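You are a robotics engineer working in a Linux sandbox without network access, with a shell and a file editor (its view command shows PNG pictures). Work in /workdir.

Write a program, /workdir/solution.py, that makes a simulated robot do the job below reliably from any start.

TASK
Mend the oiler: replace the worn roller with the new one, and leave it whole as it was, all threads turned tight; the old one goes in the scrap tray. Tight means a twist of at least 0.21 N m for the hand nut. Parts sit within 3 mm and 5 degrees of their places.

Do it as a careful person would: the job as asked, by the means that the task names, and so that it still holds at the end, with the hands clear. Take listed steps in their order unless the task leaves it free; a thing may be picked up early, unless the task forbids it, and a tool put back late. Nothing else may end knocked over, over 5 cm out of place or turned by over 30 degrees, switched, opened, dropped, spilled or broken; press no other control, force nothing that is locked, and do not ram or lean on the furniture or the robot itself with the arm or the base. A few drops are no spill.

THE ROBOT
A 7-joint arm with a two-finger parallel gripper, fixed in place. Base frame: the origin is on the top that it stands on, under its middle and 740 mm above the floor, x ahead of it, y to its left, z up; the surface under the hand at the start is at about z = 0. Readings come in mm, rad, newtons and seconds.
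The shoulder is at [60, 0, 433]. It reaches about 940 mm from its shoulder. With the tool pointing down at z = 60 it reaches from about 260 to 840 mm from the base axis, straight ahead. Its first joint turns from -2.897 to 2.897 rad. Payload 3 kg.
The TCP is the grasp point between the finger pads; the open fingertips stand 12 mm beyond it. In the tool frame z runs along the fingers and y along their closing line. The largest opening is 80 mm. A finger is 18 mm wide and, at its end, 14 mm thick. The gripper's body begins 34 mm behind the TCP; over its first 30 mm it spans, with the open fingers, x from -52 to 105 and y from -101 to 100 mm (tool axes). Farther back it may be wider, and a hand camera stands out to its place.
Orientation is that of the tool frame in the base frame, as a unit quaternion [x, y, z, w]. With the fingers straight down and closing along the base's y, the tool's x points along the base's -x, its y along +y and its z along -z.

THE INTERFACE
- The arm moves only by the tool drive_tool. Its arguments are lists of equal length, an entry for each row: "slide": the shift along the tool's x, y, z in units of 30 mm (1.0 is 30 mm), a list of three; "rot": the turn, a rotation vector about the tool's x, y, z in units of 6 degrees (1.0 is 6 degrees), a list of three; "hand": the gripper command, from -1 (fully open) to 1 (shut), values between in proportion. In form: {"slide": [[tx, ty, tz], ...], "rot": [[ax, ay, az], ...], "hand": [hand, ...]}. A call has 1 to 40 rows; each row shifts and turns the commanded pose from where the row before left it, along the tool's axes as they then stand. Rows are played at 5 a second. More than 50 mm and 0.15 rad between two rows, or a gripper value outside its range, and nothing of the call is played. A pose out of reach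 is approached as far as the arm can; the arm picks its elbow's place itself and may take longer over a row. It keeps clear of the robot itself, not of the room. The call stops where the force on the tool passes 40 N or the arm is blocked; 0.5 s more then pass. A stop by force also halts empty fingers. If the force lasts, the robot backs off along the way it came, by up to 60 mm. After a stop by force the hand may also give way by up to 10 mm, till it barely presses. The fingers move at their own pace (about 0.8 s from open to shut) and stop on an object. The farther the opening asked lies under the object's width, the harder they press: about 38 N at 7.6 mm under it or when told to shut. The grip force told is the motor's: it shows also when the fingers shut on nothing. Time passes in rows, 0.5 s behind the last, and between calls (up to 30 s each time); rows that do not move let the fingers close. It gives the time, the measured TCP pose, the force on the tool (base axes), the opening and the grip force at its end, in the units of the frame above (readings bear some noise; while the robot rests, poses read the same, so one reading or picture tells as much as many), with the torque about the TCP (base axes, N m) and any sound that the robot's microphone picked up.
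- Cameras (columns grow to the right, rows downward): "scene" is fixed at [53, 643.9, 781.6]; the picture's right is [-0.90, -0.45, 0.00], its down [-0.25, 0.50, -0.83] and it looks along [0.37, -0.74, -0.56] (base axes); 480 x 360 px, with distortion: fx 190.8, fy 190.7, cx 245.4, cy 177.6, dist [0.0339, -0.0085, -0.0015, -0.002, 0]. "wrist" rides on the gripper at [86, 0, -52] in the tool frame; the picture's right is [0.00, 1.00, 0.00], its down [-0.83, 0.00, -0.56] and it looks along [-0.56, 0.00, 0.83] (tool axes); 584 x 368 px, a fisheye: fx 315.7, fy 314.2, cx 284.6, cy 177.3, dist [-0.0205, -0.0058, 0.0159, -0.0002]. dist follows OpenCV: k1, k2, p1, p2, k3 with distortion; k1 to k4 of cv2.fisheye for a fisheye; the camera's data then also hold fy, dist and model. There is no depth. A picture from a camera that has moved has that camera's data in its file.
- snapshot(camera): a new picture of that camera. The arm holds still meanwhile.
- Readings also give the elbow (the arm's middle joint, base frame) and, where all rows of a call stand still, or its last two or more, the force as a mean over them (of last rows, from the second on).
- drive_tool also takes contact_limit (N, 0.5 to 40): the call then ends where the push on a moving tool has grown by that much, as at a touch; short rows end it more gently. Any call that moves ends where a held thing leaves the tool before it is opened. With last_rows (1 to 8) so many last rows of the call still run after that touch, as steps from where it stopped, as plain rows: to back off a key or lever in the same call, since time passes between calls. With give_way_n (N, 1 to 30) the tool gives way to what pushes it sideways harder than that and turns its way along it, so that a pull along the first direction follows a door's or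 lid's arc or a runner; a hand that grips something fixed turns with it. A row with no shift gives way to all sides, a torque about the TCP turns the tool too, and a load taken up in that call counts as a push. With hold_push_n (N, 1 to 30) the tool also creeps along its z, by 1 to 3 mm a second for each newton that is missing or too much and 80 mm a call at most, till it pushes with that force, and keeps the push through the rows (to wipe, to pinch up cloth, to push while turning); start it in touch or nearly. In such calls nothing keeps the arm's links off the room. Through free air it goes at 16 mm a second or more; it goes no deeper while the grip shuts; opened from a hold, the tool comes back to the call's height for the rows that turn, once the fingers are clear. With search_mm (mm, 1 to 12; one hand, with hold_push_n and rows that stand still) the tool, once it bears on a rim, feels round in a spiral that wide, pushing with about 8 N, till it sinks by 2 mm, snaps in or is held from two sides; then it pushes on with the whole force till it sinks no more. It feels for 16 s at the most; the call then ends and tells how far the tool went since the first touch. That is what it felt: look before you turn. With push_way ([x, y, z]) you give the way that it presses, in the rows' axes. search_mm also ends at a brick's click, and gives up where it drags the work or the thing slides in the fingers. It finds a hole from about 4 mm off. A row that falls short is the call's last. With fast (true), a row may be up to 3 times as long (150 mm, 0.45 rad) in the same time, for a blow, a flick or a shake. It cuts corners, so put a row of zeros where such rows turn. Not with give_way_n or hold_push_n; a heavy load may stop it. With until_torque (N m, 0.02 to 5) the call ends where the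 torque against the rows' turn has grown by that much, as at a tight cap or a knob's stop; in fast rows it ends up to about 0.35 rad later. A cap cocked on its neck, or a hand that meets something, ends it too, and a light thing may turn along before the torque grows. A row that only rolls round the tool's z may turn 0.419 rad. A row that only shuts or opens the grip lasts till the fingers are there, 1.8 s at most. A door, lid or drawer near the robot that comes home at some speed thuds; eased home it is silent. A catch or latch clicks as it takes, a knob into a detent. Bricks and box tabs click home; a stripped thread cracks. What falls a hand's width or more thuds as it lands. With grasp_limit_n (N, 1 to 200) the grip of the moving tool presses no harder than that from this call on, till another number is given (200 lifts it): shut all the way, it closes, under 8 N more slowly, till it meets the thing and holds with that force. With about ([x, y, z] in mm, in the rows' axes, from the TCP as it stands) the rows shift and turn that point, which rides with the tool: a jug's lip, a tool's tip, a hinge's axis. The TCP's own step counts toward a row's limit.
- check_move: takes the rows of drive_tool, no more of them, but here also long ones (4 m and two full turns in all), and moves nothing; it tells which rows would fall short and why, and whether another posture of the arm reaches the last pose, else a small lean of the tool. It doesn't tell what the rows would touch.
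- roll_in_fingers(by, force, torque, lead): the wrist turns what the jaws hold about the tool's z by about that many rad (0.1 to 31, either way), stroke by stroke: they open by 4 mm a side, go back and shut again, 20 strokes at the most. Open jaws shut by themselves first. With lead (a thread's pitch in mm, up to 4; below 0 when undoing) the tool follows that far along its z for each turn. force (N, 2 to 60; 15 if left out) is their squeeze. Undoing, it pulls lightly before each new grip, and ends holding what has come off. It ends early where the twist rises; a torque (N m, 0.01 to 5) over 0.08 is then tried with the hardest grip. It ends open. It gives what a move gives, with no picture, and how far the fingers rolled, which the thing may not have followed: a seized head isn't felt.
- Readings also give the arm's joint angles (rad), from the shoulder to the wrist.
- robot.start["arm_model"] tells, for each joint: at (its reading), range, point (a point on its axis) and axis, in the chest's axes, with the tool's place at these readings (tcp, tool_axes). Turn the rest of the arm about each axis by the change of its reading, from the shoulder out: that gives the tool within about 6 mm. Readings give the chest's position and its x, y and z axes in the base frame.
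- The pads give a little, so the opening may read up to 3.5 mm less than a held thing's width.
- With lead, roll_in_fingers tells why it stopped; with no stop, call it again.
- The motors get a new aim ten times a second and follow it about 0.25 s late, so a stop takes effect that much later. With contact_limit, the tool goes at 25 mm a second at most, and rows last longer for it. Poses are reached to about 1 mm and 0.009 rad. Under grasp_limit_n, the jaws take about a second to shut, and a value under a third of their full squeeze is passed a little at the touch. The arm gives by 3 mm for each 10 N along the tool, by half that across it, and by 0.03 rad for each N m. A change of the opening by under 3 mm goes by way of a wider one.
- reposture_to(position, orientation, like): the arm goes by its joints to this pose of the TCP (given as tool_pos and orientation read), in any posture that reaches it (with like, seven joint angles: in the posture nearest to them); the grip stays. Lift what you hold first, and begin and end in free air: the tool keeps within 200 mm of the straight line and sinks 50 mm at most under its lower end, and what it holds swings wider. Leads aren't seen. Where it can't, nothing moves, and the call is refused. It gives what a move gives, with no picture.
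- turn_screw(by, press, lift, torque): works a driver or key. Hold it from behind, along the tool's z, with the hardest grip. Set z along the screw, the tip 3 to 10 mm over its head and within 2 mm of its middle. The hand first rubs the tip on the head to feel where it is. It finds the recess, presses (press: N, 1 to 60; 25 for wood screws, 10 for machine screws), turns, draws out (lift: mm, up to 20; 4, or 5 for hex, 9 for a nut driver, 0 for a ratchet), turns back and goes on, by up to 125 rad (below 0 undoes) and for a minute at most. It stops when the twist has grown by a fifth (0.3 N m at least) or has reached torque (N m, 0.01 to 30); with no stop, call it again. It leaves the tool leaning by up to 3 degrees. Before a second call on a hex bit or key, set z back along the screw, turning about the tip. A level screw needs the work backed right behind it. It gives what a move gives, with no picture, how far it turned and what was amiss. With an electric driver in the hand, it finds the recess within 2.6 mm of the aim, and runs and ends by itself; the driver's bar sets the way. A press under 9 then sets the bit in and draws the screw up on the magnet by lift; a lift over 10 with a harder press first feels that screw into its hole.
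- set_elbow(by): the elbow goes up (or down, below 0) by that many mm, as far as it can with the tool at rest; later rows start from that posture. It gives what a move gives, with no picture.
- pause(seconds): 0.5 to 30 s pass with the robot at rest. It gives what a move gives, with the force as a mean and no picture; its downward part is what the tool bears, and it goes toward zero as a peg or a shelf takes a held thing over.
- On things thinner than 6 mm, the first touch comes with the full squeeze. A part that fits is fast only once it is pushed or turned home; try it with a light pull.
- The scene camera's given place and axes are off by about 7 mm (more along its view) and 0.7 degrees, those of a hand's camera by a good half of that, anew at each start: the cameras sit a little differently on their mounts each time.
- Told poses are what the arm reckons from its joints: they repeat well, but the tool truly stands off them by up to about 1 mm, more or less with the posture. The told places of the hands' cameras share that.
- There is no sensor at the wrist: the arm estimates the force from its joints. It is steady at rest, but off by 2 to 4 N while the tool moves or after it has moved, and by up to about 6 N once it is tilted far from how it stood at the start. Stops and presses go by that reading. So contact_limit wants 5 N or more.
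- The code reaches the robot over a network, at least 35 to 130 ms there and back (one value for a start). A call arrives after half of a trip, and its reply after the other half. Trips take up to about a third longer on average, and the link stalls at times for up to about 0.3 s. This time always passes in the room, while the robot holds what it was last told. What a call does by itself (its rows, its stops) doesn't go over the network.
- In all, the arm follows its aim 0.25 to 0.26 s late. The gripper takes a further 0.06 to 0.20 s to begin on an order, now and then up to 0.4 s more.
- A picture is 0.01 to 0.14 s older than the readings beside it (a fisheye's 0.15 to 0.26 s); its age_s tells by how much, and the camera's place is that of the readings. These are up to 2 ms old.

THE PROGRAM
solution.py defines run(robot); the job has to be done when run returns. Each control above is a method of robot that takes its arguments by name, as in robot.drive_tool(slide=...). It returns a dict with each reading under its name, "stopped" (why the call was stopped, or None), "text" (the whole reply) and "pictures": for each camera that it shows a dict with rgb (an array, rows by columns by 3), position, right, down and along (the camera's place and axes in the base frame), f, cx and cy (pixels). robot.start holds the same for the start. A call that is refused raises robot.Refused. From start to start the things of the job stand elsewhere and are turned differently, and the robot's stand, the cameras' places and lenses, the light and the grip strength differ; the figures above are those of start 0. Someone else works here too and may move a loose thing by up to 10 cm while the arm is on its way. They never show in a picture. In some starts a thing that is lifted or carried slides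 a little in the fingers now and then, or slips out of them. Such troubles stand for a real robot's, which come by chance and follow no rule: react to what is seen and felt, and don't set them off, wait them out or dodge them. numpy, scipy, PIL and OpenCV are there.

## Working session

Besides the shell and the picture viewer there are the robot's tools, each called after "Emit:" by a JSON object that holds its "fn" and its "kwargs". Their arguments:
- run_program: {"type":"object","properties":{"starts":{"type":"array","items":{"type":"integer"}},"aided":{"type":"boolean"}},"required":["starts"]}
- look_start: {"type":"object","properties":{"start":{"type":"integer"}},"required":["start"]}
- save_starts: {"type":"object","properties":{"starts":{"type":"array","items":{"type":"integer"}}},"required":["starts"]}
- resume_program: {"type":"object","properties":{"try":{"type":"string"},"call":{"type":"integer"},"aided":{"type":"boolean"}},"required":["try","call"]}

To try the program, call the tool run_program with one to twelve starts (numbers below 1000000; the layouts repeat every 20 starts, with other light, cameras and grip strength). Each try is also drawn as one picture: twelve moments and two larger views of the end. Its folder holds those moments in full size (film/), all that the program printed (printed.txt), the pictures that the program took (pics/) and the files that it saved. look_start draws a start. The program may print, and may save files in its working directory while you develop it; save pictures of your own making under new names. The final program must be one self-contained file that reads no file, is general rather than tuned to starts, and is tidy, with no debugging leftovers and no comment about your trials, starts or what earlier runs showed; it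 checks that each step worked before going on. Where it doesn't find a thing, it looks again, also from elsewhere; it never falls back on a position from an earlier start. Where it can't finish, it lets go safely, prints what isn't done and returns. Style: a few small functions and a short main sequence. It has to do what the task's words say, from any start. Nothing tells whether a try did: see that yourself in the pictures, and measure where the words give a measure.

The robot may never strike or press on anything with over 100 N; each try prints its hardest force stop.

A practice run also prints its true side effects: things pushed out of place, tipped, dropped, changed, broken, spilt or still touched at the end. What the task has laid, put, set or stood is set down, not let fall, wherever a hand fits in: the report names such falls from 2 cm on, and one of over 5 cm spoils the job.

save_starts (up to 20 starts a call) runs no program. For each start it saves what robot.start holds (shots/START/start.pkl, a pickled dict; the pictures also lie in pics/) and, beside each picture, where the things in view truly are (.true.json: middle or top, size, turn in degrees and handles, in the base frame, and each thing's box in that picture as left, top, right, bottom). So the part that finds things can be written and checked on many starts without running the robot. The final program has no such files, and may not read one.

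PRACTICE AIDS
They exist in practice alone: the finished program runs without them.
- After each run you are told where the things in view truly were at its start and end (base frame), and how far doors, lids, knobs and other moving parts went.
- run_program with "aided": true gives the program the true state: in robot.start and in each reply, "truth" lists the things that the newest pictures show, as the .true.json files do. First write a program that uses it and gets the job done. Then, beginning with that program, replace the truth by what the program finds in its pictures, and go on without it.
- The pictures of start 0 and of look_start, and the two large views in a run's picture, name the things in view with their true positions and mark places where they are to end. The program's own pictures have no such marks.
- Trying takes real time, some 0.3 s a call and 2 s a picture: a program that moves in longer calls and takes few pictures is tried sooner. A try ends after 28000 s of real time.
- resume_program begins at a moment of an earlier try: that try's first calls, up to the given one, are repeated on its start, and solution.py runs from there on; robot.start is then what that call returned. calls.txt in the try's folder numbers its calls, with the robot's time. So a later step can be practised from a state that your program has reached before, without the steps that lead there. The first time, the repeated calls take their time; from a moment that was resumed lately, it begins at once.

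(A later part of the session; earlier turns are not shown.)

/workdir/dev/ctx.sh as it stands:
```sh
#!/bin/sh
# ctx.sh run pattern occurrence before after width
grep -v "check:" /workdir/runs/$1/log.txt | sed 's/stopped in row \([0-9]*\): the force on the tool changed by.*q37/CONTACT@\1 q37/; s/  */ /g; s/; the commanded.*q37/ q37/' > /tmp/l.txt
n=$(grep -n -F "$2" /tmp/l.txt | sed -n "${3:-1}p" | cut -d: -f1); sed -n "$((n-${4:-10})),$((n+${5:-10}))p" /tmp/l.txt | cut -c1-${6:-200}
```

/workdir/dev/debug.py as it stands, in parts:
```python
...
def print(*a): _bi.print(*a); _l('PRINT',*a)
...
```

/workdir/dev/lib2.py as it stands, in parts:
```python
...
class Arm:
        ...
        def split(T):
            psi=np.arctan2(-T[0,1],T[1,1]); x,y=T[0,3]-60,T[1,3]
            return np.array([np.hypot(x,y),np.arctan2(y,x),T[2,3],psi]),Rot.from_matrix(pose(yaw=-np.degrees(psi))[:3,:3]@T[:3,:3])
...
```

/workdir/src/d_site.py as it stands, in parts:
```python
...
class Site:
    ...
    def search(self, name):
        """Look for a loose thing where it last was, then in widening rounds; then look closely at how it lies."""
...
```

Emit:
{"fn": "run_program", "kwargs": {"starts": [61,64,65,66,67,69,71,72,74,76,78,81], "aided": true}}

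```text
start 61: the program ran to its end; ended at 1024 s after 561 calls; force stops 0; side effects: none; picture: runs/026_start61/film.png
truly, at the start (base frame, mm): new roller middle [327.0, 144.0, 21.0], turned -44.0 degrees; pressure roller middle [550.0, 145.0, 79.0], turned 0.0 degrees; oil bar middle [550.0, 145.0, 126.0], turned 0.0 degrees; hand nut middle [470.0, 145.0, 122.0], turned 0.0 degrees; hand nut middle [630.0, 145.0, 122.0], turned 0.0 degrees; worn roller middle [550.0, 145.0, 37.0], turned 0.0 degrees; scrap tray top [825.0, 235.0, 4.0], turned -3.0 degrees; steel strip coil middle [70.0, 550.0, 20.0], turned 0.0 degrees; leaflet middle [650.0, 510.0, 133.0], turned 13.0 degrees
truly, at the end (base frame, mm): new roller middle [550.0, 145.0, 37.0], turned 180.0 degrees; pressure roller middle [550.0, 145.0, 79.0], turned 0.0 degrees; oil bar middle [550.0, 145.0, 126.0], turned 0.0 degrees; hand nut middle [470.0, 145.0, 121.0], turned 8.0 degrees; hand nut middle [630.0, 145.0, 121.0], turned -138.0 degrees; worn roller middle [815.0, 235.0, 25.0], turned 177.0 degrees; scrap tray top [825.0, 235.0, 4.0], turned -3.0 degrees; pawl middle [569.0, -130.0, 14.0], turned 1.0 degrees; scrap tray middle [825.0, 235.0, 18.0], turned -3.0 degrees
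DROP ('oil bar', 'lay_aside')
The oil bar: the arm was stopped on its way.
DROP ('worn roller', 'scrap')
The worn roller: the arm was stopped on its way.
DROP ('new roller', 'fit')
The new roller: the arm was stopped on its way.
DROP ('oil bar', 'fit')
The oil bar: the arm was stopped on its way.
DROP ('first nut', 'screw_on')
The first nut: the arm was stopped on its way.
The oiler is mended.
END real 1996 cpu 66

start 64: the program ran to its end; ended at 993 s after 699 calls; force stops 0; side effects: oil nut1 on the floor; picture: runs/026_start64/film.png
truly, at the start (base frame, mm): new roller middle [432.0, 82.0, 21.0], turned -116.0 degrees; pressure roller middle [500.0, 245.0, 79.0], turned 0.0 degrees; oil bar middle [500.0, 245.0, 126.0], turned 0.0 degrees; hand nut middle [420.0, 245.0, 122.0], turned 0.0 degrees; hand nut middle [580.0, 245.0, 122.0], turned 0.0 degrees; worn roller middle [500.0, 245.0, 37.0], turned 0.0 degrees; scrap tray top [775.0, 335.0, 4.0], turned -3.0 degrees
truly, at the end (base frame, mm): new roller middle [500.0, 245.0, 37.0], turned 180.0 degrees; pressure roller middle [500.0, 245.0, 79.0], turned 0.0 degrees; oil bar middle [500.0, 245.0, 126.0], turned 0.0 degrees; hand nut middle [679.0, -1180.0, -726.0], turned 94.0 degrees; worn roller middle [768.0, 336.0, 25.0], turned 177.0 degrees; scrap tray top [775.0, 335.0, 4.0], turned -3.0 degrees; scrap tray middle [775.0, 335.0, 18.0], turned -3.0 degrees; pawl middle [519.0, -30.0, 14.0], turned 1.0 degrees
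DROP ('oil bar', 'lay_aside')
The oil bar: the arm was stopped on its way.
DROP ('oil bar', 'fit')
The oil bar: the arm was stopped on its way.
DROP ('second nut', 'screw_on')
The second nut: the arm was stopped on its way.
The second nut: the second nut was not found.
The second nut: the second nut was not found.
The second nut: the second nut was not found.
The second nut: the second nut was not found.
The second nut: the second nut was not found.
The second nut: the second nut was not found.
The second nut: the second nut was not found.
Stopped: the second nut could not be dealt with. Not done: screw_on second nut, screw_on first nut
END real 2131 cpu 88

start 65: the program ran to its end; ended at 1243 s after 788 calls; force stops 0; side effects: none; picture: runs/026_start65/film.png
truly, at the start (base frame, mm): new roller middle [383.0, 73.0, 21.0], turned -90.0 degrees; pressure roller middle [491.0, -216.0, 79.0], turned -45.0 degrees; oil bar middle [491.0, -216.0, 126.0], turned -45.0 degrees; hand nut middle [435.0, -159.0, 122.0], turned -45.0 degrees; hand nut middle [548.0, -272.0, 122.0], turned -45.0 degrees; worn roller middle [491.0, -216.0, 37.0], turned -45.0 degrees; scrap tray top [750.0, -346.0, 4.0], turned -48.0 degrees; pawl middle [311.0, -424.0, 14.0], turned -44.0 degrees
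truly, at the end (base frame, mm): new roller middle [383.0, 73.0, 21.0], turned -90.0 degrees; pressure roller middle [386.0, -317.0, 21.0], turned -134.0 degrees; oil bar middle [445.0, -321.0, 22.0], turned -74.0 degrees; hand nut middle [279.0, -315.0, 8.0], turned -116.0 degrees; hand nut middle [435.0, -442.0, 8.0], turned -20.0 degrees; worn roller middle [750.0, -347.0, 25.0], turned -48.0 degrees; scrap tray top [750.0, -346.0, 4.0], turned -48.0 degrees
DROP ('oil bar', 'lay_aside')
The oil bar: the arm was stopped on its way.
The oil bar: the oil bar was not found.
The pressure roller: something lies in the way.
The pressure roller: something lies in the way.
The worn roller: the arm was stopped on its way.
The worn roller: something lies in the way.
The worn roller: there is no free place on the bench.
The worn roller: the hand met something on its way down.
The new roller: the hand cannot get at it.
The new roller: the hand cannot get at it.
The new roller: the hand cannot get at it.
The new roller: the hand cannot get at it.
The new roller: the hand cannot get at it.
The new roller: the hand cannot get at it.
The new roller: the hand cannot get at it.
The new roller: the hand cannot get at it.
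Stopped: the new roller could not be dealt with. Not done: fit new roller, fit pressure roller, fit oil bar, screw_on second nut, screw_on first nut
END real 2358 cpu 172

start 66: the program ran to its end; ended at 836 s after 605 calls; force stops 0; side effects: oil nut0 on the floor; picture: runs/026_start66/film.png
truly, at the start (base frame, mm): new roller middle [284.0, 287.0, 21.0], turned 50.0 degrees; pressure roller middle [500.0, 245.0, 79.0], turned 0.0 degrees; oil bar middle [500.0, 245.0, 126.0], turned 0.0 degrees; hand nut middle [420.0, 245.0, 122.0], turned 0.0 degrees; hand nut middle [580.0, 245.0, 122.0], turned 0.0 degrees; worn roller middle [500.0, 245.0, 37.0], turned 0.0 degrees; scrap tray top [775.0, 335.0, 4.0], turned -3.0 degrees; leaflet middle [526.0, 571.0, 133.0], turned 6.0 degrees
truly, at the end (base frame, mm): new roller middle [500.0, 245.0, 37.0], turned 0.0 degrees; pressure roller middle [502.0, 235.0, 123.0], turned 7.0 degrees; oil bar middle [663.0, 126.0, 24.0], turned 1.0 degrees; hand nut middle [621.0, 25.0, 8.0], turned 74.0 degrees; worn roller middle [769.0, 335.0, 25.0], turned 177.0 degrees; scrap tray top [775.0, 335.0, 4.0], turned -3.0 degrees; pawl middle [519.0, -30.0, 14.0], turned 1.0 degrees
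DROP ('first nut', 'lay_aside')
The first nut: the arm was stopped on its way.
DROP ('oil bar', 'lay_aside')
The oil bar: the arm was stopped on its way.
The oil bar: something lies in the way.
DROP ('new roller', 'fit')
The new roller: the arm was stopped on its way.
DROP ('pressure roller', 'fit')
The pressure roller: the arm was stopped on its way.
The pressure roller: the pressure roller was not found.
The pressure roller: the pressure roller was not found.
The pressure roller: the pressure roller was not found.
The pressure roller: the pressure roller was not found.
The pressure roller: the pressure roller was not found.
The pressure roller: the pressure roller was not found.
The pressure roller: the pressure roller was not found.
Stopped: the pressure roller could not be dealt with. Not done: fit pressure roller, fit oil bar, screw_on second nut, screw_on first nut
END real 1763 cpu 68

start 67: the program ran to its end; ended at 636 s after 423 calls; force stops 10, the hardest at 50 N; side effects: none; picture: runs/026_start67/film.png
truly, at the start (base frame, mm): new roller middle [378.0, 247.0, 21.0], turned 102.0 degrees; pressure roller middle [550.0, 145.0, 79.0], turned 0.0 degrees; oil bar middle [550.0, 145.0, 126.0], turned 0.0 degrees; hand nut middle [470.0, 145.0, 122.0], turned 0.0 degrees; hand nut middle [630.0, 145.0, 122.0], turned 0.0 degrees; worn roller middle [550.0, 145.0, 37.0], turned 0.0 degrees; scrap tray top [825.0, 235.0, 4.0], turned -3.0 degrees; leaflet middle [489.0, 454.0, 133.0], turned 0.0 degrees
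truly, at the end (base frame, mm): new roller middle [378.0, 247.0, 21.0], turned 102.0 degrees; pressure roller middle [390.0, 65.0, 21.0], turned 0.0 degrees; oil bar middle [611.0, -15.0, 24.0], turned 0.0 degrees; hand nut middle [458.0, -10.0, 8.0], turned 29.0 degrees; hand nut middle [411.0, -76.0, 8.0], turned 131.0 degrees; worn roller middle [556.0, 153.0, 100.0], turned 7.0 degrees; scrap tray top [825.0, 235.0, 4.0], turned -3.0 degrees; leaflet middle [489.0, 454.0, 133.0], turned 0.0 degrees
DROP ('first nut', 'lay_aside')
The first nut: the arm was stopped on its way.
DROP ('second nut', 'lay_aside')
The second nut: the arm was stopped on its way.
The second nut: the wrist was stopped in a turn.
The second nut: the wrist was stopped in a turn.
The second nut: the wrist was stopped in a turn.
DROP ('pressure roller', 'lay_aside')
The pressure roller: the arm was stopped on its way.
DROP ('worn roller', 'scrap')
The worn roller: the arm was stopped on its way.
The worn roller: the arm was stopped on its way.
The worn roller: the arm was stopped on its way.
The worn roller: the arm was stopped on its way.
The worn roller: the arm was stopped on its way.
The worn roller: the arm was stopped on its way.
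The worn roller: the arm was stopped on its way.
The worn roller: the arm was stopped on its way.
Stopped: the worn roller could not be dealt with. Not done: scrap worn roller, fit new roller, fit pressure roller, fit oil bar, screw_on second nut, screw_on first nut
END real 1385 cpu 57

start 69: the program ran to its end; ended at 643 s after 359 calls; force stops 0; side effects: none; picture: runs/026_start69/film.png
truly, at the start (base frame, mm): new roller middle [228.0, 683.0, 21.0], turned -17.0 degrees; pressure roller middle [245.0, 400.0, 79.0], turned -90.0 degrees; oil bar middle [245.0, 400.0, 126.0], turned -90.0 degrees; hand nut middle [245.0, 480.0, 122.0], turned -90.0 degrees; hand nut middle [245.0, 320.0, 122.0], turned -90.0 degrees; worn roller middle [245.0, 400.0, 37.0], turned -90.0 degrees; scrap tray top [335.0, 125.0, 4.0], turned -93.0 degrees; leaflet middle [520.0, 377.0, 133.0], turned -88.0 degrees; scrap tray middle [335.0, 125.0, 18.0], turned -93.0 degrees; pawl middle [-30.0, 380.0, 14.0], turned -89.0 degrees
truly, at the end (base frame, mm): new roller middle [245.0, 400.0, 37.0], turned -90.0 degrees; pressure roller middle [217.0, 748.0, 20.0], turned -15.0 degrees; oil bar middle [86.0, 420.0, 24.0], turned -90.0 degrees; hand nut middle [144.0, 601.0, 8.0], turned 57.0 degrees; hand nut middle [65.0, 600.0, 8.0], turned -2.0 degrees; worn roller middle [335.0, 125.0, 25.0], turned -93.0 degrees; scrap tray top [335.0, 125.0, 4.0], turned -93.0 degrees; steel strip coil middle [650.0, 880.0, 20.0], turned -90.0 degrees; leaflet middle [557.0, 372.0, 133.0], turned -81.0 degrees
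DROP ('oil bar', 'lay_aside')
The oil bar: the arm was stopped on its way.
DROP ('pressure roller', 'lay_aside')
The pressure roller: the arm was stopped on its way.
DROP ('new roller', 'fit')
The new roller: the arm was stopped on its way.
The pressure roller: the hand cannot get at it.
The pressure roller: something lies in the way.
The pressure roller: something lies in the way.
The pressure roller: something lies in the way.
The pressure roller: something lies in the way.
The pressure roller: something lies in the way.
The pressure roller: something lies in the way.
The pressure roller: the arm was stopped on its way.
Stopped: the pressure roller could not be dealt with. Not done: fit pressure roller, fit oil bar, screw_on second nut, screw_on first nut
END real 1413 cpu 65

start 71: the program ran to its end; ended at 1161 s after 601 calls; force stops 0; side effects: none; picture: runs/026_start71/film.png
truly, at the start (base frame, mm): new roller middle [695.0, 139.0, 21.0], turned 64.0 degrees; pressure roller middle [385.0, 39.0, 79.0], turned -135.0 degrees; oil bar middle [385.0, 39.0, 126.0], turned -135.0 degrees; hand nut middle [442.0, 95.0, 122.0], turned -135.0 degrees; hand nut middle [329.0, -18.0, 122.0], turned -135.0 degrees; worn roller middle [385.0, 39.0, 37.0], turned -135.0 degrees; scrap tray top [255.0, -219.0, 4.0], turned -138.0 degrees; leaflet middle [582.0, -249.0, 133.0], turned -127.0 degrees
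truly, at the end (base frame, mm): new roller middle [386.0, 39.0, 37.0], turned -135.0 degrees; pressure roller middle [385.0, 39.0, 79.0], turned -135.0 degrees; oil bar middle [386.0, 39.0, 126.0], turned -135.0 degrees; hand nut middle [442.0, 95.0, 121.0], turned -96.0 degrees; hand nut middle [329.0, -18.0, 121.0], turned -174.0 degrees; worn roller middle [255.0, -220.0, 25.0], turned -138.0 degrees; scrap tray top [255.0, -219.0, 4.0], turned -138.0 degrees; scrap tray middle [255.0, -219.0, 18.0], turned -138.0 degrees; leaflet middle [582.0, -249.0, 133.0], turned -127.0 degrees; pawl middle [177.0, 219.0, 14.0], turned -134.0 degrees
DROP ('first nut', 'lay_aside')
The first nut: the arm was stopped on its way.
DROP ('second nut', 'lay_aside')
The second nut: the arm was stopped on its way.
DROP ('oil bar', 'lay_aside')
The oil bar: the arm was stopped on its way.
DROP ('new roller', 'fit')
The new roller: the arm was stopped on its way.
DROP ('pressure roller', 'fit')
The pressure roller: the arm was stopped on its way.
The oiler is mended.
END real 2209 cpu 84

start 72: the program ran to its end; ended at 304 s after 172 calls; force stops 7, the hardest at 40 N; side effects: none; picture: runs/026_start72/film.png
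truly, at the start (base frame, mm): new roller middle [400.0, 272.0, 21.0], turned -147.0 degrees; pressure roller middle [534.0, 244.0, 79.0], turned 45.0 degrees; oil bar middle [534.0, 244.0, 126.0], turned 45.0 degrees; hand nut middle [477.0, 187.0, 122.0], turned 45.0 degrees; hand nut middle [590.0, 301.0, 122.0], turned 45.0 degrees; worn roller middle [534.0, 244.0, 37.0], turned 45.0 degrees; scrap tray top [665.0, 502.0, 4.0], turned 42.0 degrees; leaflet middle [331.0, 525.0, 133.0], turned 37.0 degrees
truly, at the end (base frame, mm): new roller middle [400.0, 272.0, 21.0], turned -147.0 degrees; pressure roller middle [534.0, 244.0, 79.0], turned 45.0 degrees; oil bar middle [534.0, 244.0, 126.0], turned 45.0 degrees; hand nut middle [477.0, 187.0, 129.0], turned -88.0 degrees; hand nut middle [590.0, 301.0, 122.0], turned 45.0 degrees; worn roller middle [534.0, 244.0, 37.0], turned 45.0 degrees; pawl middle [742.0, 63.0, 14.0], turned 46.0 degrees; leaflet middle [331.0, 525.0, 133.0], turned 37.0 degrees; scrap tray middle [665.0, 502.0, 18.0], turned 42.0 degrees
DROP ('first nut', 'lay_aside')
The first nut: the arm was stopped on its way.
The first nut: the wrist was stopped in a turn.
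The first nut: the wrist was stopped in a turn.
The first nut: the wrist was stopped in a turn.
The first nut: the wrist was stopped in a turn.
The first nut: the wrist was stopped in a turn.
The first nut: the wrist was stopped in a turn.
The first nut: the wrist was stopped in a turn.
Stopped: the first nut could not be dealt with. Not done: lay_aside first nut, lay_aside second nut, lay_aside oil bar, lay_aside pressure roller, scrap worn roller, fit new roller, fit pressure roller, fit oil bar, screw_on second nut, screw_on first nut
END real 540 cpu 22

start 74: the program ran to its end; ended at 619 s after 406 calls; force stops 4, the hardest at 40 N; side effects: none; picture: runs/026_start74/film.png
truly, at the start (base frame, mm): new roller middle [326.0, 321.0, 21.0], turned -145.0 degrees; pressure roller middle [450.0, 195.0, 79.0], turned 0.0 degrees; oil bar middle [450.0, 195.0, 126.0], turned 0.0 degrees; hand nut middle [370.0, 195.0, 122.0], turned 0.0 degrees; hand nut middle [530.0, 195.0, 122.0], turned 0.0 degrees; worn roller middle [450.0, 195.0, 37.0], turned 0.0 degrees; scrap tray top [725.0, 285.0, 4.0], turned -3.0 degrees; pawl middle [470.0, -80.0, 14.0], turned 1.0 degrees
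truly, at the end (base frame, mm): new roller middle [319.0, 331.0, 21.0], turned -141.0 degrees; pressure roller middle [393.0, 265.0, 20.0], turned -12.0 degrees; oil bar middle [450.0, 34.0, 24.0], turned 0.0 degrees; hand nut middle [610.0, 95.0, 8.0], turned -21.0 degrees; worn roller middle [450.0, 195.0, 62.0], turned 0.0 degrees; scrap tray top [725.0, 285.0, 4.0], turned -3.0 degrees; steel strip coil middle [-30.0, 600.0, 20.0], turned 0.0 degrees
DROP ('first nut', 'lay_aside')
The first nut: the arm was stopped on its way.
DROP ('oil bar', 'lay_aside')
The oil bar: the arm was stopped on its way.
DROP ('pressure roller', 'lay_aside')
The pressure roller: the arm was stopped on its way.
DROP ('worn roller', 'scrap')
The worn roller: the arm was stopped on its way.
solution.py:262: RuntimeWarning: invalid value encountered in divide
  rim + 8 * outward / norm(outward, axis=1)[:, None])
solution.py:228: RuntimeWarning: invalid value encountered in cast
  exact = np.rint(pixels).astype(int)
The worn roller: the worn roller was not found.
The worn roller: the hand cannot get at it.
The worn roller: the arm was stopped on its way.
The worn roller: the arm was stopped on its way.
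The worn roller: the arm was stopped on its way.
The worn roller: the arm was stopped on its way.
The worn roller: the arm was stopped on its way.
Stopped: the worn roller could not be dealt with. Not done: scrap worn roller, fit new roller, fit pressure roller, fit oil bar, screw_on second nut, screw_on first nut
END real 1296 cpu 67

start 76: the program ran to its end; ended at 1045 s after 620 calls; force stops 0; side effects: none; picture: runs/026_start76/film.png
truly, at the start (base frame, mm): new roller middle [347.0, 272.0, 21.0], turned -171.0 degrees; pressure roller middle [322.0, 456.0, 79.0], turned 45.0 degrees; oil bar middle [322.0, 456.0, 126.0], turned 45.0 degrees; hand nut middle [265.0, 400.0, 122.0], turned 45.0 degrees; hand nut middle [378.0, 513.0, 122.0], turned 45.0 degrees; worn roller middle [322.0, 456.0, 37.0], turned 45.0 degrees; scrap tray top [452.0, 714.0, 4.0], turned 42.0 degrees; pawl middle [530.0, 276.0, 14.0], turned 46.0 degrees
truly, at the end (base frame, mm): new roller middle [322.0, 456.0, 62.0], turned -135.0 degrees; pressure roller middle [138.0, 385.0, 21.0], turned 45.0 degrees; oil bar middle [491.0, 399.0, 24.0], turned 45.0 degrees; hand nut middle [344.0, 405.0, 14.0], turned -125.0 degrees; hand nut middle [52.0, 413.0, 8.0], turned 70.0 degrees; worn roller middle [448.0, 697.0, 25.0], turned -138.0 degrees; scrap tray top [452.0, 714.0, 4.0], turned 42.0 degrees; pawl middle [530.0, 276.0, 14.0], turned 46.0 degrees; leaflet middle [195.0, 728.0, 133.0], turned 47.0 degrees; scrap tray middle [452.0, 714.0, 18.0], turned 42.0 degrees
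DROP ('first nut', 'lay_aside')
The first nut: the arm was stopped on its way.
DROP ('oil bar', 'lay_aside')
The oil bar: the arm was stopped on its way.
DROP ('new roller', 'fit')
The new roller: the arm was stopped on its way.
The new roller: the hand cannot get at it.
The new roller: the hand cannot get at it.
The new roller: the hand cannot get at it.
The new roller: the hand cannot get at it.
The new roller: the hand cannot get at it.
The new roller: the hand cannot get at it.
The new roller: the hand cannot get at it.
Stopped: the new roller could not be dealt with. Not done: fit new roller, fit pressure roller, fit oil bar, screw_on second nut, screw_on first nut
END real 2108 cpu 168

start 78: the program ran to its end; ended at 986 s after 662 calls; force stops 2, the hardest at 40 N; side effects: none; picture: runs/026_start78/film.png
truly, at the start (base frame, mm): new roller middle [284.0, -135.0, 21.0], turned -111.0 degrees; pressure roller middle [491.0, -216.0, 79.0], turned -45.0 degrees; oil bar middle [491.0, -216.0, 126.0], turned -45.0 degrees; hand nut middle [435.0, -159.0, 122.0], turned -45.0 degrees; hand nut middle [548.0, -272.0, 122.0], turned -45.0 degrees; worn roller middle [491.0, -216.0, 37.0], turned -45.0 degrees; scrap tray top [750.0, -346.0, 4.0], turned -48.0 degrees; pawl middle [311.0, -424.0, 14.0], turned -44.0 degrees; scrap tray middle [750.0, -346.0, 18.0], turned -48.0 degrees
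truly, at the end (base frame, mm): new roller middle [455.0, -299.0, 26.0], turned -133.0 degrees; pressure roller middle [378.0, -302.0, 21.0], turned 45.0 degrees; oil bar middle [522.0, -387.0, 24.0], turned -45.0 degrees; hand nut middle [280.0, -315.0, 8.0], turned -60.0 degrees; hand nut middle [421.0, -456.0, 8.0], turned -2.0 degrees; worn roller middle [751.0, -347.0, 25.0], turned 132.0 degrees; scrap tray top [750.0, -347.0, 4.0], turned -48.0 degrees; leaflet middle [622.0, 70.0, 133.0], turned -27.0 degrees
DROP ('pressure roller', 'lay_aside')
The pressure roller: the arm was stopped on its way.
DROP ('worn roller', 'scrap')
The worn roller: the arm was stopped on its way.
The worn roller: the worn roller was not found.
The worn roller: the worn roller was not found.
The worn roller: the worn roller was not found.
DROP ('new roller', 'fit')
The new roller: the arm was stopped on its way.
The new roller: the hand cannot get at it.
The new roller: the arm was stopped on its way.
The new roller: the arm was stopped on its way.
The new roller: the new roller is not where it was.
The new roller: the hand cannot get at it.
The new roller: the arm was stopped on its way.
The new roller: the arm was stopped on its way.
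Stopped: the new roller could not be dealt with. Not done: fit new roller, fit pressure roller, fit oil bar, screw_on second nut, screw_on first nut
END real 1969 cpu 100

start 81: the program ran to its end; ended at 578 s after 347 calls; force stops 1, the hardest at 40 N; side effects: none; picture: runs/026_start81/film.png
truly, at the start (base frame, mm): new roller middle [327.0, 144.0, 21.0], turned -44.0 degrees; pressure roller middle [550.0, 145.0, 79.0], turned 0.0 degrees; oil bar middle [550.0, 145.0, 126.0], turned 0.0 degrees; hand nut middle [470.0, 145.0, 122.0], turned 0.0 degrees; hand nut middle [630.0, 145.0, 122.0], turned 0.0 degrees; worn roller middle [550.0, 145.0, 37.0], turned 0.0 degrees; scrap tray top [825.0, 235.0, 4.0], turned -3.0 degrees; leaflet middle [650.0, 510.0, 133.0], turned 13.0 degrees
truly, at the end (base frame, mm): new roller middle [327.0, 144.0, 21.0], turned -44.0 degrees; pressure roller middle [551.0, 150.0, 110.0], turned 0.0 degrees; oil bar middle [551.0, -15.0, 24.0], turned 0.0 degrees; hand nut middle [422.0, 365.0, 8.0], turned 72.0 degrees; hand nut middle [308.0, 325.0, 8.0], turned 151.0 degrees; worn roller middle [550.0, 145.0, 37.0], turned 0.0 degrees; scrap tray top [825.0, 235.0, 4.0], turned -3.0 degrees; pawl middle [569.0, -130.0, 14.0], turned 1.0 degrees; scrap tray middle [825.0, 235.0, 18.0], turned -3.0 degrees; leaflet middle [650.0, 510.0, 133.0], turned 13.0 degrees
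DROP ('first nut', 'lay_aside')
The first nut: the arm was stopped on its way.
DROP ('second nut', 'lay_aside')
The second nut: the arm was stopped on its way.
The second nut: the wrist was stopped in a turn.
DROP ('pressure roller', 'lay_aside')
The pressure roller: the arm was stopped on its way.
The worn roller: the hand met something on its way down.
The worn roller: the hand met something on its way down.
The worn roller: the hand met something on its way down.
The worn roller: the hand met something on its way down.
The worn roller: the hand met something on its way down.
The worn roller: the hand met something on its way down.
The worn roller: the hand met something on its way down.
The worn roller: the hand met something on its way down.
Stopped: the worn roller could not be dealt with. Not done: scrap worn roller, fit new roller, fit pressure roller, fit oil bar, screw_on second nut, screw_on first nut
END real 1149 cpu 49
```

```bash
cd /workdir/dev; cat > drops.py <<'E'
import glob,re,sys,pickle,numpy as np
for f in sorted(glob.glob(f'/workdir/runs/{sys.argv[1]}_start*/log.txt')):
    L=open(f).read().split('\n'); d=f[:-8]
    for i,l in enumerate(L):
        if l.startswith('DROP'):
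            name=l.split("'")[1]; tn='hand nut' if 'nut' in name else name; seen=None; ev=[]
            for m in L[i+1:]:
                if m.startswith('== persist') or m.startswith('DROP'): break
                if m.startswith('   POSTURE') and len(ev)<3: ev.append('P'+re.search(r'\] (0\.\d+)',m).group(1))
                if m.startswith('   SEATED') and len(ev)<3: ev.append('S'+('-' if 'None' in m else m.split('SEATED')[1].strip()[:45].replace('  ',' ')))
            for m in L[i:i+150]:
                if 'PIC' in m:
                    n=int(m.split()[1]); p=pickle.load(open(f"{d}/v{n:03d}.pkl",'rb')); st=p['state']
                    oth=[T[:2,3] for k,T in st['loose'].items() if k!=name and 'nut' in k]+[(st['oiler']@[s,0,0,1])[:2] for k,s in(('first nut',-80),('second nut',80)) if k in st['seated'] and k!=name]
                    c=[t for t in p['truth'] or [] if t['name']==tn and 'centre' in t and (tn!='hand nut' or all(np.linalg.norm(t['centre'][:2]-o)>8 for o in oth))]
                    if c: t=c[0]; seen=f"pic {n} {(np.linalg.inv(st['oiler'])@np.r_[t['centre'],1])[:3].round().astype(int).tolist()} yaw {(t['yaw']-np.degrees(np.arctan2(st['oiler'][1,0],st['oiler'][0,0]))+90)%180-90:.0f} tilt {t.get('tilt')}"; break
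            print(d[-2:],name,np.array(re.search(r'\[([^\]]*)\]',l).group(1).split(),float)[:4].round().astype(int).tolist(),'->',seen,*ev[:3])
E
python3 drops.py 026
```

```text
61 oil bar [2, -18, 177, 0] -> pic 15 [-1, -158, 53] yaw 1 tilt 6
61 worn roller [27, 18, 164, 15] -> pic 19 [14, 82, 26] yaw 51 tilt 102 P0.67 P0.68 P0.73
61 new roller [-20, 7, 163, 15] -> pic 36 [-31, -66, 27] yaw 49 tilt 105 S- P0.83 P0.85
61 oil bar [0, 0, 174, 0] -> pic 58 [0, 0, 127] yaw -0 tilt 0 S[ 0.25 0.01 -0.41 0.79 -0.02 0.13] S[ 0.37 0.  -0.39 0.9  0.04 0.2 ] STrue
61 first nut [-80, 0, 151, 0] -> pic 67 [-80, 0, 130] yaw 48 tilt 0 S[-0.32 0.18 7.29 -0.31 -0.37 -0.01] S[-0.26 0.31 -0.34 0.04 0.16 0. ] STrue
64 oil bar [0, 1, 177, 0] -> pic 14 [0, 0, 127] yaw 0 tilt 0 S[-0.07 -0.28 0.16 0.65 -0.11 0.31]
64 oil bar [0, 0, 177, 0] -> pic 33 [0, 0, 127] yaw 0 tilt 0 S[-0.34 -0.59 -0.27 0.69 -0.06 0.11] S[-0.46 -0.69 -0.19 0.6 -0.16 0.09] STrue
64 second nut [87, -18, 151, 0] -> pic 37 [183, -1425, -724] yaw -86 tilt 90 S- S- P0.4
65 oil bar [44, -24, 177, 0] -> pic 16 [45, -98, 20] yaw -0 tilt 100 P0.39 P0.49 P0.49
66 first nut [-74, -22, 151, 153] -> pic 10 [591, 449, -726] yaw 76 tilt 90 S- P0.62 P0.46
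66 oil bar [2, -19, 178, -1] -> pic 18 [-23, -156, 52] yaw 1 tilt 9
66 new roller [0, 0, 150, 0] -> pic 26 [-1, 1, 37] yaw -0 tilt 0 S[-0.18 1.03 -2.17 0.31 -0.86 -0.9 ] S[-0.17 1.21 -2.15 -0.03 -0.41 -0.39] STrue
66 pressure roller [2, -12, 163, 7] -> pic 30 [1, -10, 123] yaw 7 tilt 0 S- S- S-
67 first nut [-80, -14, 152, 141] -> pic 11 [-92, -155, 8] yaw 29 tilt 0 S- P0.89 P0.9
67 second nut [81, 0, 152, 153] -> pic 15 [80, 1, 128] yaw 37 tilt 0 S[ 0.31 0.16 7.44 0.25 0.05 -0. ] S[0.36 0.2 7.38 0.59 1.09 0.01] S[ 0.32 0.19 7.63 -0.52 -0.01 -0. ]
67 pressure roller [-1, 0, 146, 0] -> pic 24 [0, 1, 78] yaw 0 tilt 0 S[-0.14 0.31 -1.08 -0.24 -0.32 -0.2 ]
67 worn roller [13, 10, 164, 8] -> pic 28 [6, 9, 99] yaw 7 tilt 25 P0.71 P0.71 S-
69 oil bar [0, 0, 177, 1] -> pic 14 [0, 2, 127] yaw -0 tilt 0 S[-0.37 0.56 0.12 -0.03 0.1  0.15]
69 pressure roller [-15, -26, 211, 0] -> pic 18 [-84, -149, 21] yaw 15 tilt 98 P0.88 P0.87
69 new roller [0, 0, 162, 0] -> pic 24 [0, 1, 38] yaw -0 tilt 0 S[ 0.44 1.36 -2.6 -0.48 0.03 0.13] S[ 0.43 1.4 -2.58 -0.2  0.04 0.21] STrue
71 first nut [-80, 1, 172, 70] -> pic 12 [-80, -1, 129] yaw 70 tilt 0 S[-0.08 -0.07 7.95 -0.32 0.46 0. ]
71 second nut [90, -1, 152, 117] -> pic 16 [176, -3, 8] yaw -36 tilt 180 S- P0.77 P0.76
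71 oil bar [15, 11, 177, 0] -> pic 20 [118, 140, 54] yaw 0 tilt 1
71 new roller [48, -30, 162, 3] -> pic 27 [27, -113, 20] yaw -67 tilt 115 P0.84 P0.81 P0.82
71 pressure roller [-1, 0, 162, 0] -> pic 41 [0, 0, 79] yaw 0 tilt 0 S[-0.3 -0.2 -0.77 -1.67 -0.09 -0.12] S[-0.35 -0.28 -0.74 -0.81 -0.19 0.03] STrue
72 first nut [-80, -1, 151, 113] -> pic 10 [-80, 0, 130] yaw 45 tilt 0 S[-0.24 -0.51 7.62 0.38 0.11 -0. ] S[-0.16 0.18 7.07 0.86 -0.18 -0.01] S[-0.2  0.12 7.16 0.46 -0.17 -0. ]
74 first nut [-85, 12, 152, 160] -> pic 11 [-69, 123, 14] yaw 81 tilt 90 S- P0.68 P0.81
74 oil bar [4, -18, 177, 0] -> pic 17 [1, -158, 53] yaw -0 tilt 7
74 pressure roller [-21, 32, 163, 0] -> pic 19 [-56, 71, 20] yaw -12 tilt 115 P0.88 P0.76
74 worn roller [13, 10, 163, 7] -> pic 22 [1, 1, 62] yaw -0 tilt 29 P0.67 P0.73 S-
76 first nut [-79, -1, 151, 164] -> pic 11 [-20, -51, 14] yaw 10 tilt 90 S- P0.62 P0.75
76 oil bar [10, -15, 177, 0] -> pic 17 [80, -156, 53] yaw 1 tilt 7
76 new roller [0, 0, 163, 0] -> pic 29 [1, 1, 62] yaw 0 tilt 29 S- P0.58 P0.4
78 pressure roller [0, 0, 146, 0] -> pic 16 [0, -1, 79] yaw 0 tilt 0 S[ 0.13 0.62 -1.14 1.65 0.21 0.27]
78 worn roller [0, 1, 146, 0] -> pic 20 [0, -2, 107] yaw 0 tilt 7 P0.72 P0.75 S-
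78 new roller [-42, -23, 163, 30] -> pic 78 [33, -85, 26] yaw -88 tilt 118 P0.58 P0.42 P0.62
81 first nut [-97, 33, 152, 131] -> pic 10 [-128, 221, 8] yaw 72 tilt 180 P0.83 P0.88
81 second nut [79, 1, 152, 156] -> pic 13 [80, 0, 129] yaw 60 tilt 0 S[ 0.27 0.12 7.56 1.16 0.35 -0. ] S[0.4 0.22 7.57 0.79 0.37 0.01]
81 pressure roller [-5, -20, 163, 0] -> pic 20 [-5, -20, 123] yaw -0 tilt 0 S- P0.52 P0.39
```

```bash
cd /workdir; dev/ctx.sh 026_start72 "DROP" 1 12 42 190; echo; dev/ctx.sh 026_start71 "DROP" 1 0 28 170
```

```text
 124.2 #69 drive n1 [477.4, 187.7, 136.6] F [0.4, 0.9, 0.0] Tz 0.11 gap 26.9 42.6 q37 -0.986 1.014 
 127.0 #70 drive n11 [477.2, 188.0, 137.3] F [-1.4, -1.1, -1.5] Tz 0.22 gap 26.9 43.1 q37 -0.391 -2.721 
 128.4 #71 drive n4 8 [477.7, 187.8, 141.2] F [-1.0, 0.3, -2.3] Tz 0.09 gap 26.8 41.9 q37 -0.401 -2.709 
 129.2 #72 drive n1 [477.7, 187.7, 141.1] F [-1.0, 0.4, -2.0] Tz 0.08 gap 26.8 41.8 q37 -0.401 -2.709 
 131.3 #73 drive n7 20 [477.3, 187.6, 159.8] F [-0.8, -0.3, -1.2] Tz 0.02 gap 26.8 41.9 q37 -0.456 -2.66 
 PIC 9
 locate NUT [478.02 187.04 154.74 157.15 0.49 -0.03] moved [-0.86 0.24 0.44 0.02 0.27 -0. ] q 0.84
 INHAND first nut [-0.86 0.24 0.44 0.02 0.27 -0. ] oil [-79.69 -1.14 155.41 112.26 0.5 -0.04] truth [([478.0, 187.0, 152.0], -91.0, 0), ([590.0, 301.0, 122.0], 45.0, 0)]
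== park [] real 253
 133.4 #77 drive n1 [477.3, 187.7, 156.3] F [-0.9, -0.4, 0.0] Tz 0.01 gap 26.8 42.4 q37 -0.443 -2.669 
 134.9 #78 drive n1 [477.1, 187.8, 155.9] F [-0.5, 0.0, 0.5] Tz 0.03 gap 36.8 0.1 q37 -0.44 -2.674 
 136.1 #79 drive n1 [477.1, 187.8, 155.8] F [-0.5, 0.1, 0.5] Tz 0.02 gap 0.0 32.7 q37 -0.44 -2.674 
DROP ('first nut', 'lay_aside') [-79.71 -0.83 151.41 112.62 0.18 0.14] [477.1, 187.8, 155.8] gap 0.0
[477.1, 187.8, 155.8] held thing left
!! MISHAP in park : the arm was stopped on its way
PRINT The first nut: the arm was stopped on its way.
== recover ['first nut'] real 264
 137.1 #80 drive n1 [477.1, 187.8, 155.8] F [-0.5, 0.2, 0.5] Tz 0.02 gap 15.0 0.0 q37 -0.44 -2.674 
 139.0 #81 drive n7 25 [477.0, 187.8, 174.7] F [-0.6, -0.1, -1.1] Tz -0.01 gap 15.0 0.1 q37 -0.522 -2.639 
== off_seat ['first nut'] real 268
 141.5 #83 drive n9 [509.3, 160.2, 223.0] F [-0.8, 1.8, 0.6] Tz 0.11 gap 15.0 0.0 q37 -0.616 -2.428 
 PIC 10
 locate oiler [533.92 244.6 -1.25 44.94 0.01 0.03] moved [ 0.57 0.19 -0.56 0.03 -0. 0.05] q 0.72
 locate NUT [477.54 187.52 130.88 44.94 0.12 0.41] moved [-0.24 -0.51 7.62 0.38 0.11 -0. ] q 0.88
 SEATED [-0.24 -0.51 7.62 0.38 0.11 -0. ]
== unscrew ['first nut'] real 275
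== straddle ['first nut'] real 275
 145.8 #85 drive n14 [476.6, 187.7, 166.2] F [-1.0, 0.1, 0.3] Tz 0.04 gap 15.0 0.0 q37 -0.658 -1.237 [ 1.2 0.4 -0.7 2.5 0.6 0.4 -1.2] 
 146.9 #86 drive n1 [476.5, 187.7, 166.2] F [-1.2, 0.1, 0.1] Tz 0.03 gap 39.0 0.1 q37 -0.658 -1.237 
 147.9 #87 drive n2 [476.8, 187.9, 157.6] F [-0.7, 0.5, 0.8] Tz 0.06 gap 39.0 0.1 q37 -0.623 -1.262 
 150.1 #88 drive n8 10 [477.5, 188.1, 135.9] F [-1.5, 0.0, 1.4] Tz 0.05 gap 39.0 0.1 q37 -0.559 -1.333 
 150.8 #89 drive n1 [477.4, 188.1, 135.9] F [-1.4, -0.1, 1.1] Tz 0.05 gap 39.0 0.1 q37 -0.559 -1.333 
 152.8 #90 drive n7 [477.5, 188.1, 135.8] F [-0.2, -1.1, 1.2] Tz 0.07 gap 39.0 0.1 q37 -0.93 1.045 
 154.0 #91 drive n1 [477.4, 188.1, 135.8] F [-0.8, -0.9, 1.1] Tz 0.05 gap 26.8 41.5 q37 -0.93 1.042 
 154.9 #92 drive n11 [477.4, 187.9, 135.9] F [0.2, -0.2, 0.5] Tz 0.02 gap 26.5 42.3 stopped in row 2: the force on the tool passed its limit at 40 N (the readings are from af q37 -0.911 0.90
!! MISHAP in unscrew : the wrist was stopped in a turn
PRINT The first nut: the wrist was stopped in a turn.
== recover ['first nut'] real 295
 155.8 #93 drive n1 [477.4, 187.9, 135.8] F [0.1, -0.5, -0.5] Tz 0.05 gap 41.5 0.1 q37 -0.911 0.908 
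 158.6 #94 drive n11 25 [477.0, 187.9, 174.5] F [-0.8, 0.0, -0.2] Tz 0.02 gap 41.5 0.2 q37 -1.045 0.993 
== off_seat ['first nut'] real 301
 165.7 #96 drive n32 [509.2, 160.4, 223.2] F [-1.0, -0.3, -0.1] Tz 0.02 gap 41.5 0.0 q37 -0.572 -2.409 [ 0.9 0.2 -0.6 2.4 0.5 0.7 -2.4] 
 PIC 11
 locate oiler [533.78 244.48 -1.24 44.95 0.01 0.05] moved [ 0.39 0.21 -0.56 0.05 0. 0.06] q 0.74
 locate NUT [477.03 187.91 130.34 44.94 -0.17 0.91] moved [-0.16 0.18 7.07 0.86 -0.18 -0.01] q 0.88
 SEATED [-0.16 0.18 7.07 0.86 -0.18 -0.01]
== unscrew ['first nut'] real 316
== straddle ['first nut'] real 316
 170.0 #98 drive n14 [476.4, 187.5, 165.0] F [-1.3, 0.5, 1.7] Tz 0.06 gap 41.5 0.1 q37 -0.611 -1.22 [ 1.1 0.4 -0.6 2.5 0.6 0.4 -1.2] 
 171.3 #99 drive n1 [476.4, 187.5, 165.0] F [-0.9, 0.3, 1.5] Tz 0.04 gap 39.3 0.0 q37 -0.609 -1.22 
 172.3 #100 drive n2 [477.3, 187.8, 158.2] F [-1.2, 0.3, 1.8] Tz 0.08 gap 39.3 0.0 q37 -0.583 -1.241 
 174.4 #101 drive n8 10 [477.0, 187.6, 136.5] F [0.0, -0.9, 2.8] Tz -0.01 gap 39.3 0.1 q37 -0.501 -1.297 
 175.2 #102 drive n1 [476.9, 187.7, 136.6] F [0.1, -0.8, 2.9] Tz -0.02 gap 39.3 0.0 q37 -0.501 -1.297 
 177.2 #103 drive n7 [477.0, 187.5, 136.1] F [-0.7, -0.6, 0.4] Tz 0.07 gap 39.3 0.1 q37 -0.906 1.052 
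 178.3 #104 drive n1 [477.4, 187.8, 136.0] F [-0.9, 0.0, 0.4] Tz 0.04 gap 26.9 41.8 q37 -0.904 1.052 

DROP ('first nut', 'lay_aside') [-80.39 1.04 172.05 69.69 -0.15 0.34] [327.8, -17.4, 177.4] gap 0.0
[327.8, -17.4, 177.4] held thing left
!! MISHAP in park : the arm was stopped on its way
PRINT The first nut: the arm was stopped on its way.
== recover ['first nut'] real 293
 140.1 #86 drive n1 [327.8, -17.4, 177.3] F [0.1, 1.4, 1.9] Tz 0.02 gap 15.0 0.2 q37 1.662 -2.988 
 141.7 #87 drive n5 25 [328.5, -17.5, 187.5] F [-1.5, 1.4, 2.8] Tz -0.06 gap 15.0 0.0 q37 1.593 -2.958 
== off_seat ['first nut'] real 298
 143.5 #88 drive n6 [328.3, -17.2, 420.0] F [-0.5, 0.9, 2.2] Tz 0.07 gap 15.0 0.0 q37 0.731 -2.726 
 147.8 #89 repos n0 [489.0863879427204, -28.01556143055609, 420.0] [0.03259355153228816, 0.9994686890535952, -1.9957794278430507e-18, 6.119980654487433e-17] [np.float64(-
 153.7 #91 drive n26 [357.0, -45.7, 229.6] F [-0.5, 0.1, 3.3] Tz 0.12 gap 15.0 0.0 q37 -0.578 -2.485 [ 0.3 -0.3 -0.6 2.9 -0.1 0.6 -2.5] 
 PIC 12
 locate oiler [386.13 38.1 -0.09 44.79 0.06 0.02] moved [ 0.23 -1.18 -0.17 0. 0.02 -0.02] q 0.72
 locate NUT [329.47 -18.3 132.45 44.79 0.52 -0.31] moved [-0.08 -0.07 7.95 -0.32 0.46 0. ] q 0.87
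 SEATED [-0.08 -0.07 7.95 -0.32 0.46 0. ]
== unscrew ['first nut'] real 321
== straddle ['first nut'] real 321
 156.1 #93 drive n5 [356.8, -44.4, 419.8] F [-0.5, 2.0, 2.5] Tz 0.1 gap 15.0 0.0 q37 -0.394 -2.342 
 159.9 #94 repos n0 [485.22633302064537, -63.89495837556538, 420.0000000000001] [0.07450352714730456, 0.9972207501063196, -4.562025302306723e-18, 6.106215998305135e-17] [
 165.4 #95 drive n15 [328.2, -15.9, 167.8] F [-0.5, 0.6, 2.8] Tz 0.08 gap 15.0 0.1 q37 1.721 -1.737 [-1.3 -0.8 1.7 3. 1.6 0.8 -1.7] 
 166.4 #96 drive n1 [328.1, -15.9, 167.7] F [-0.3, 0.6, 2.7] Tz 0.09 gap 39.0 0.0 q37 1.723 -1.738 
 167.3 #97 drive n2 [327.7, -17.2, 159.0] F [-0.8, 0.7, 3.4] Tz 0.12 gap 39.0 0.1 q37 1.78 -1.772 
 169.5 #98 drive n8 10 [328.2, -16.8, 137.9] F [0.0, 1.2, 2.0] Tz 0.02 gap 39.0 0.1 q37 1.906 -1.827 
 170.3 #99 drive n1 [328.2, -16.7, 138.0] F [-0.1, 1.1, 1.9] Tz 0.03 gap 39.0 0.1 q37 1.906 -1.827 
 172.2 #100 drive n7 [328.2, -17.2, 137.1] F [0.2, 1.0, 3.8] Tz 0.13 gap 39.0 0.0 q37 1.943 0.78 
 173.4 #101 drive n1 [329.0, -17.3, 137.1] F [3.1, -0.1, 4.3] Tz 0.13 gap 26.4 39.9 q37 1.943 0.775 
 176.0 #102 drive n10 [328.5, -16.7, 138.0] F [-0.6, -0.8, 2.9] Tz -0.35 gap 27.1 39.6 q37 1.899 -3.103 
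 177.3 #103 drive n4 8 [328.6, -16.8, 141.9] F [-0.1, 0.8, 1.9] Tz 0.01 gap 27.0 39.9 q37 1.878 -3.105 
 178.1 #104 drive n1 [328.6, -17.0, 141.9] F [0.0, 0.8, 1.6] Tz 0.0 gap 27.0 40.0 q37 1.878 -3.105 
```

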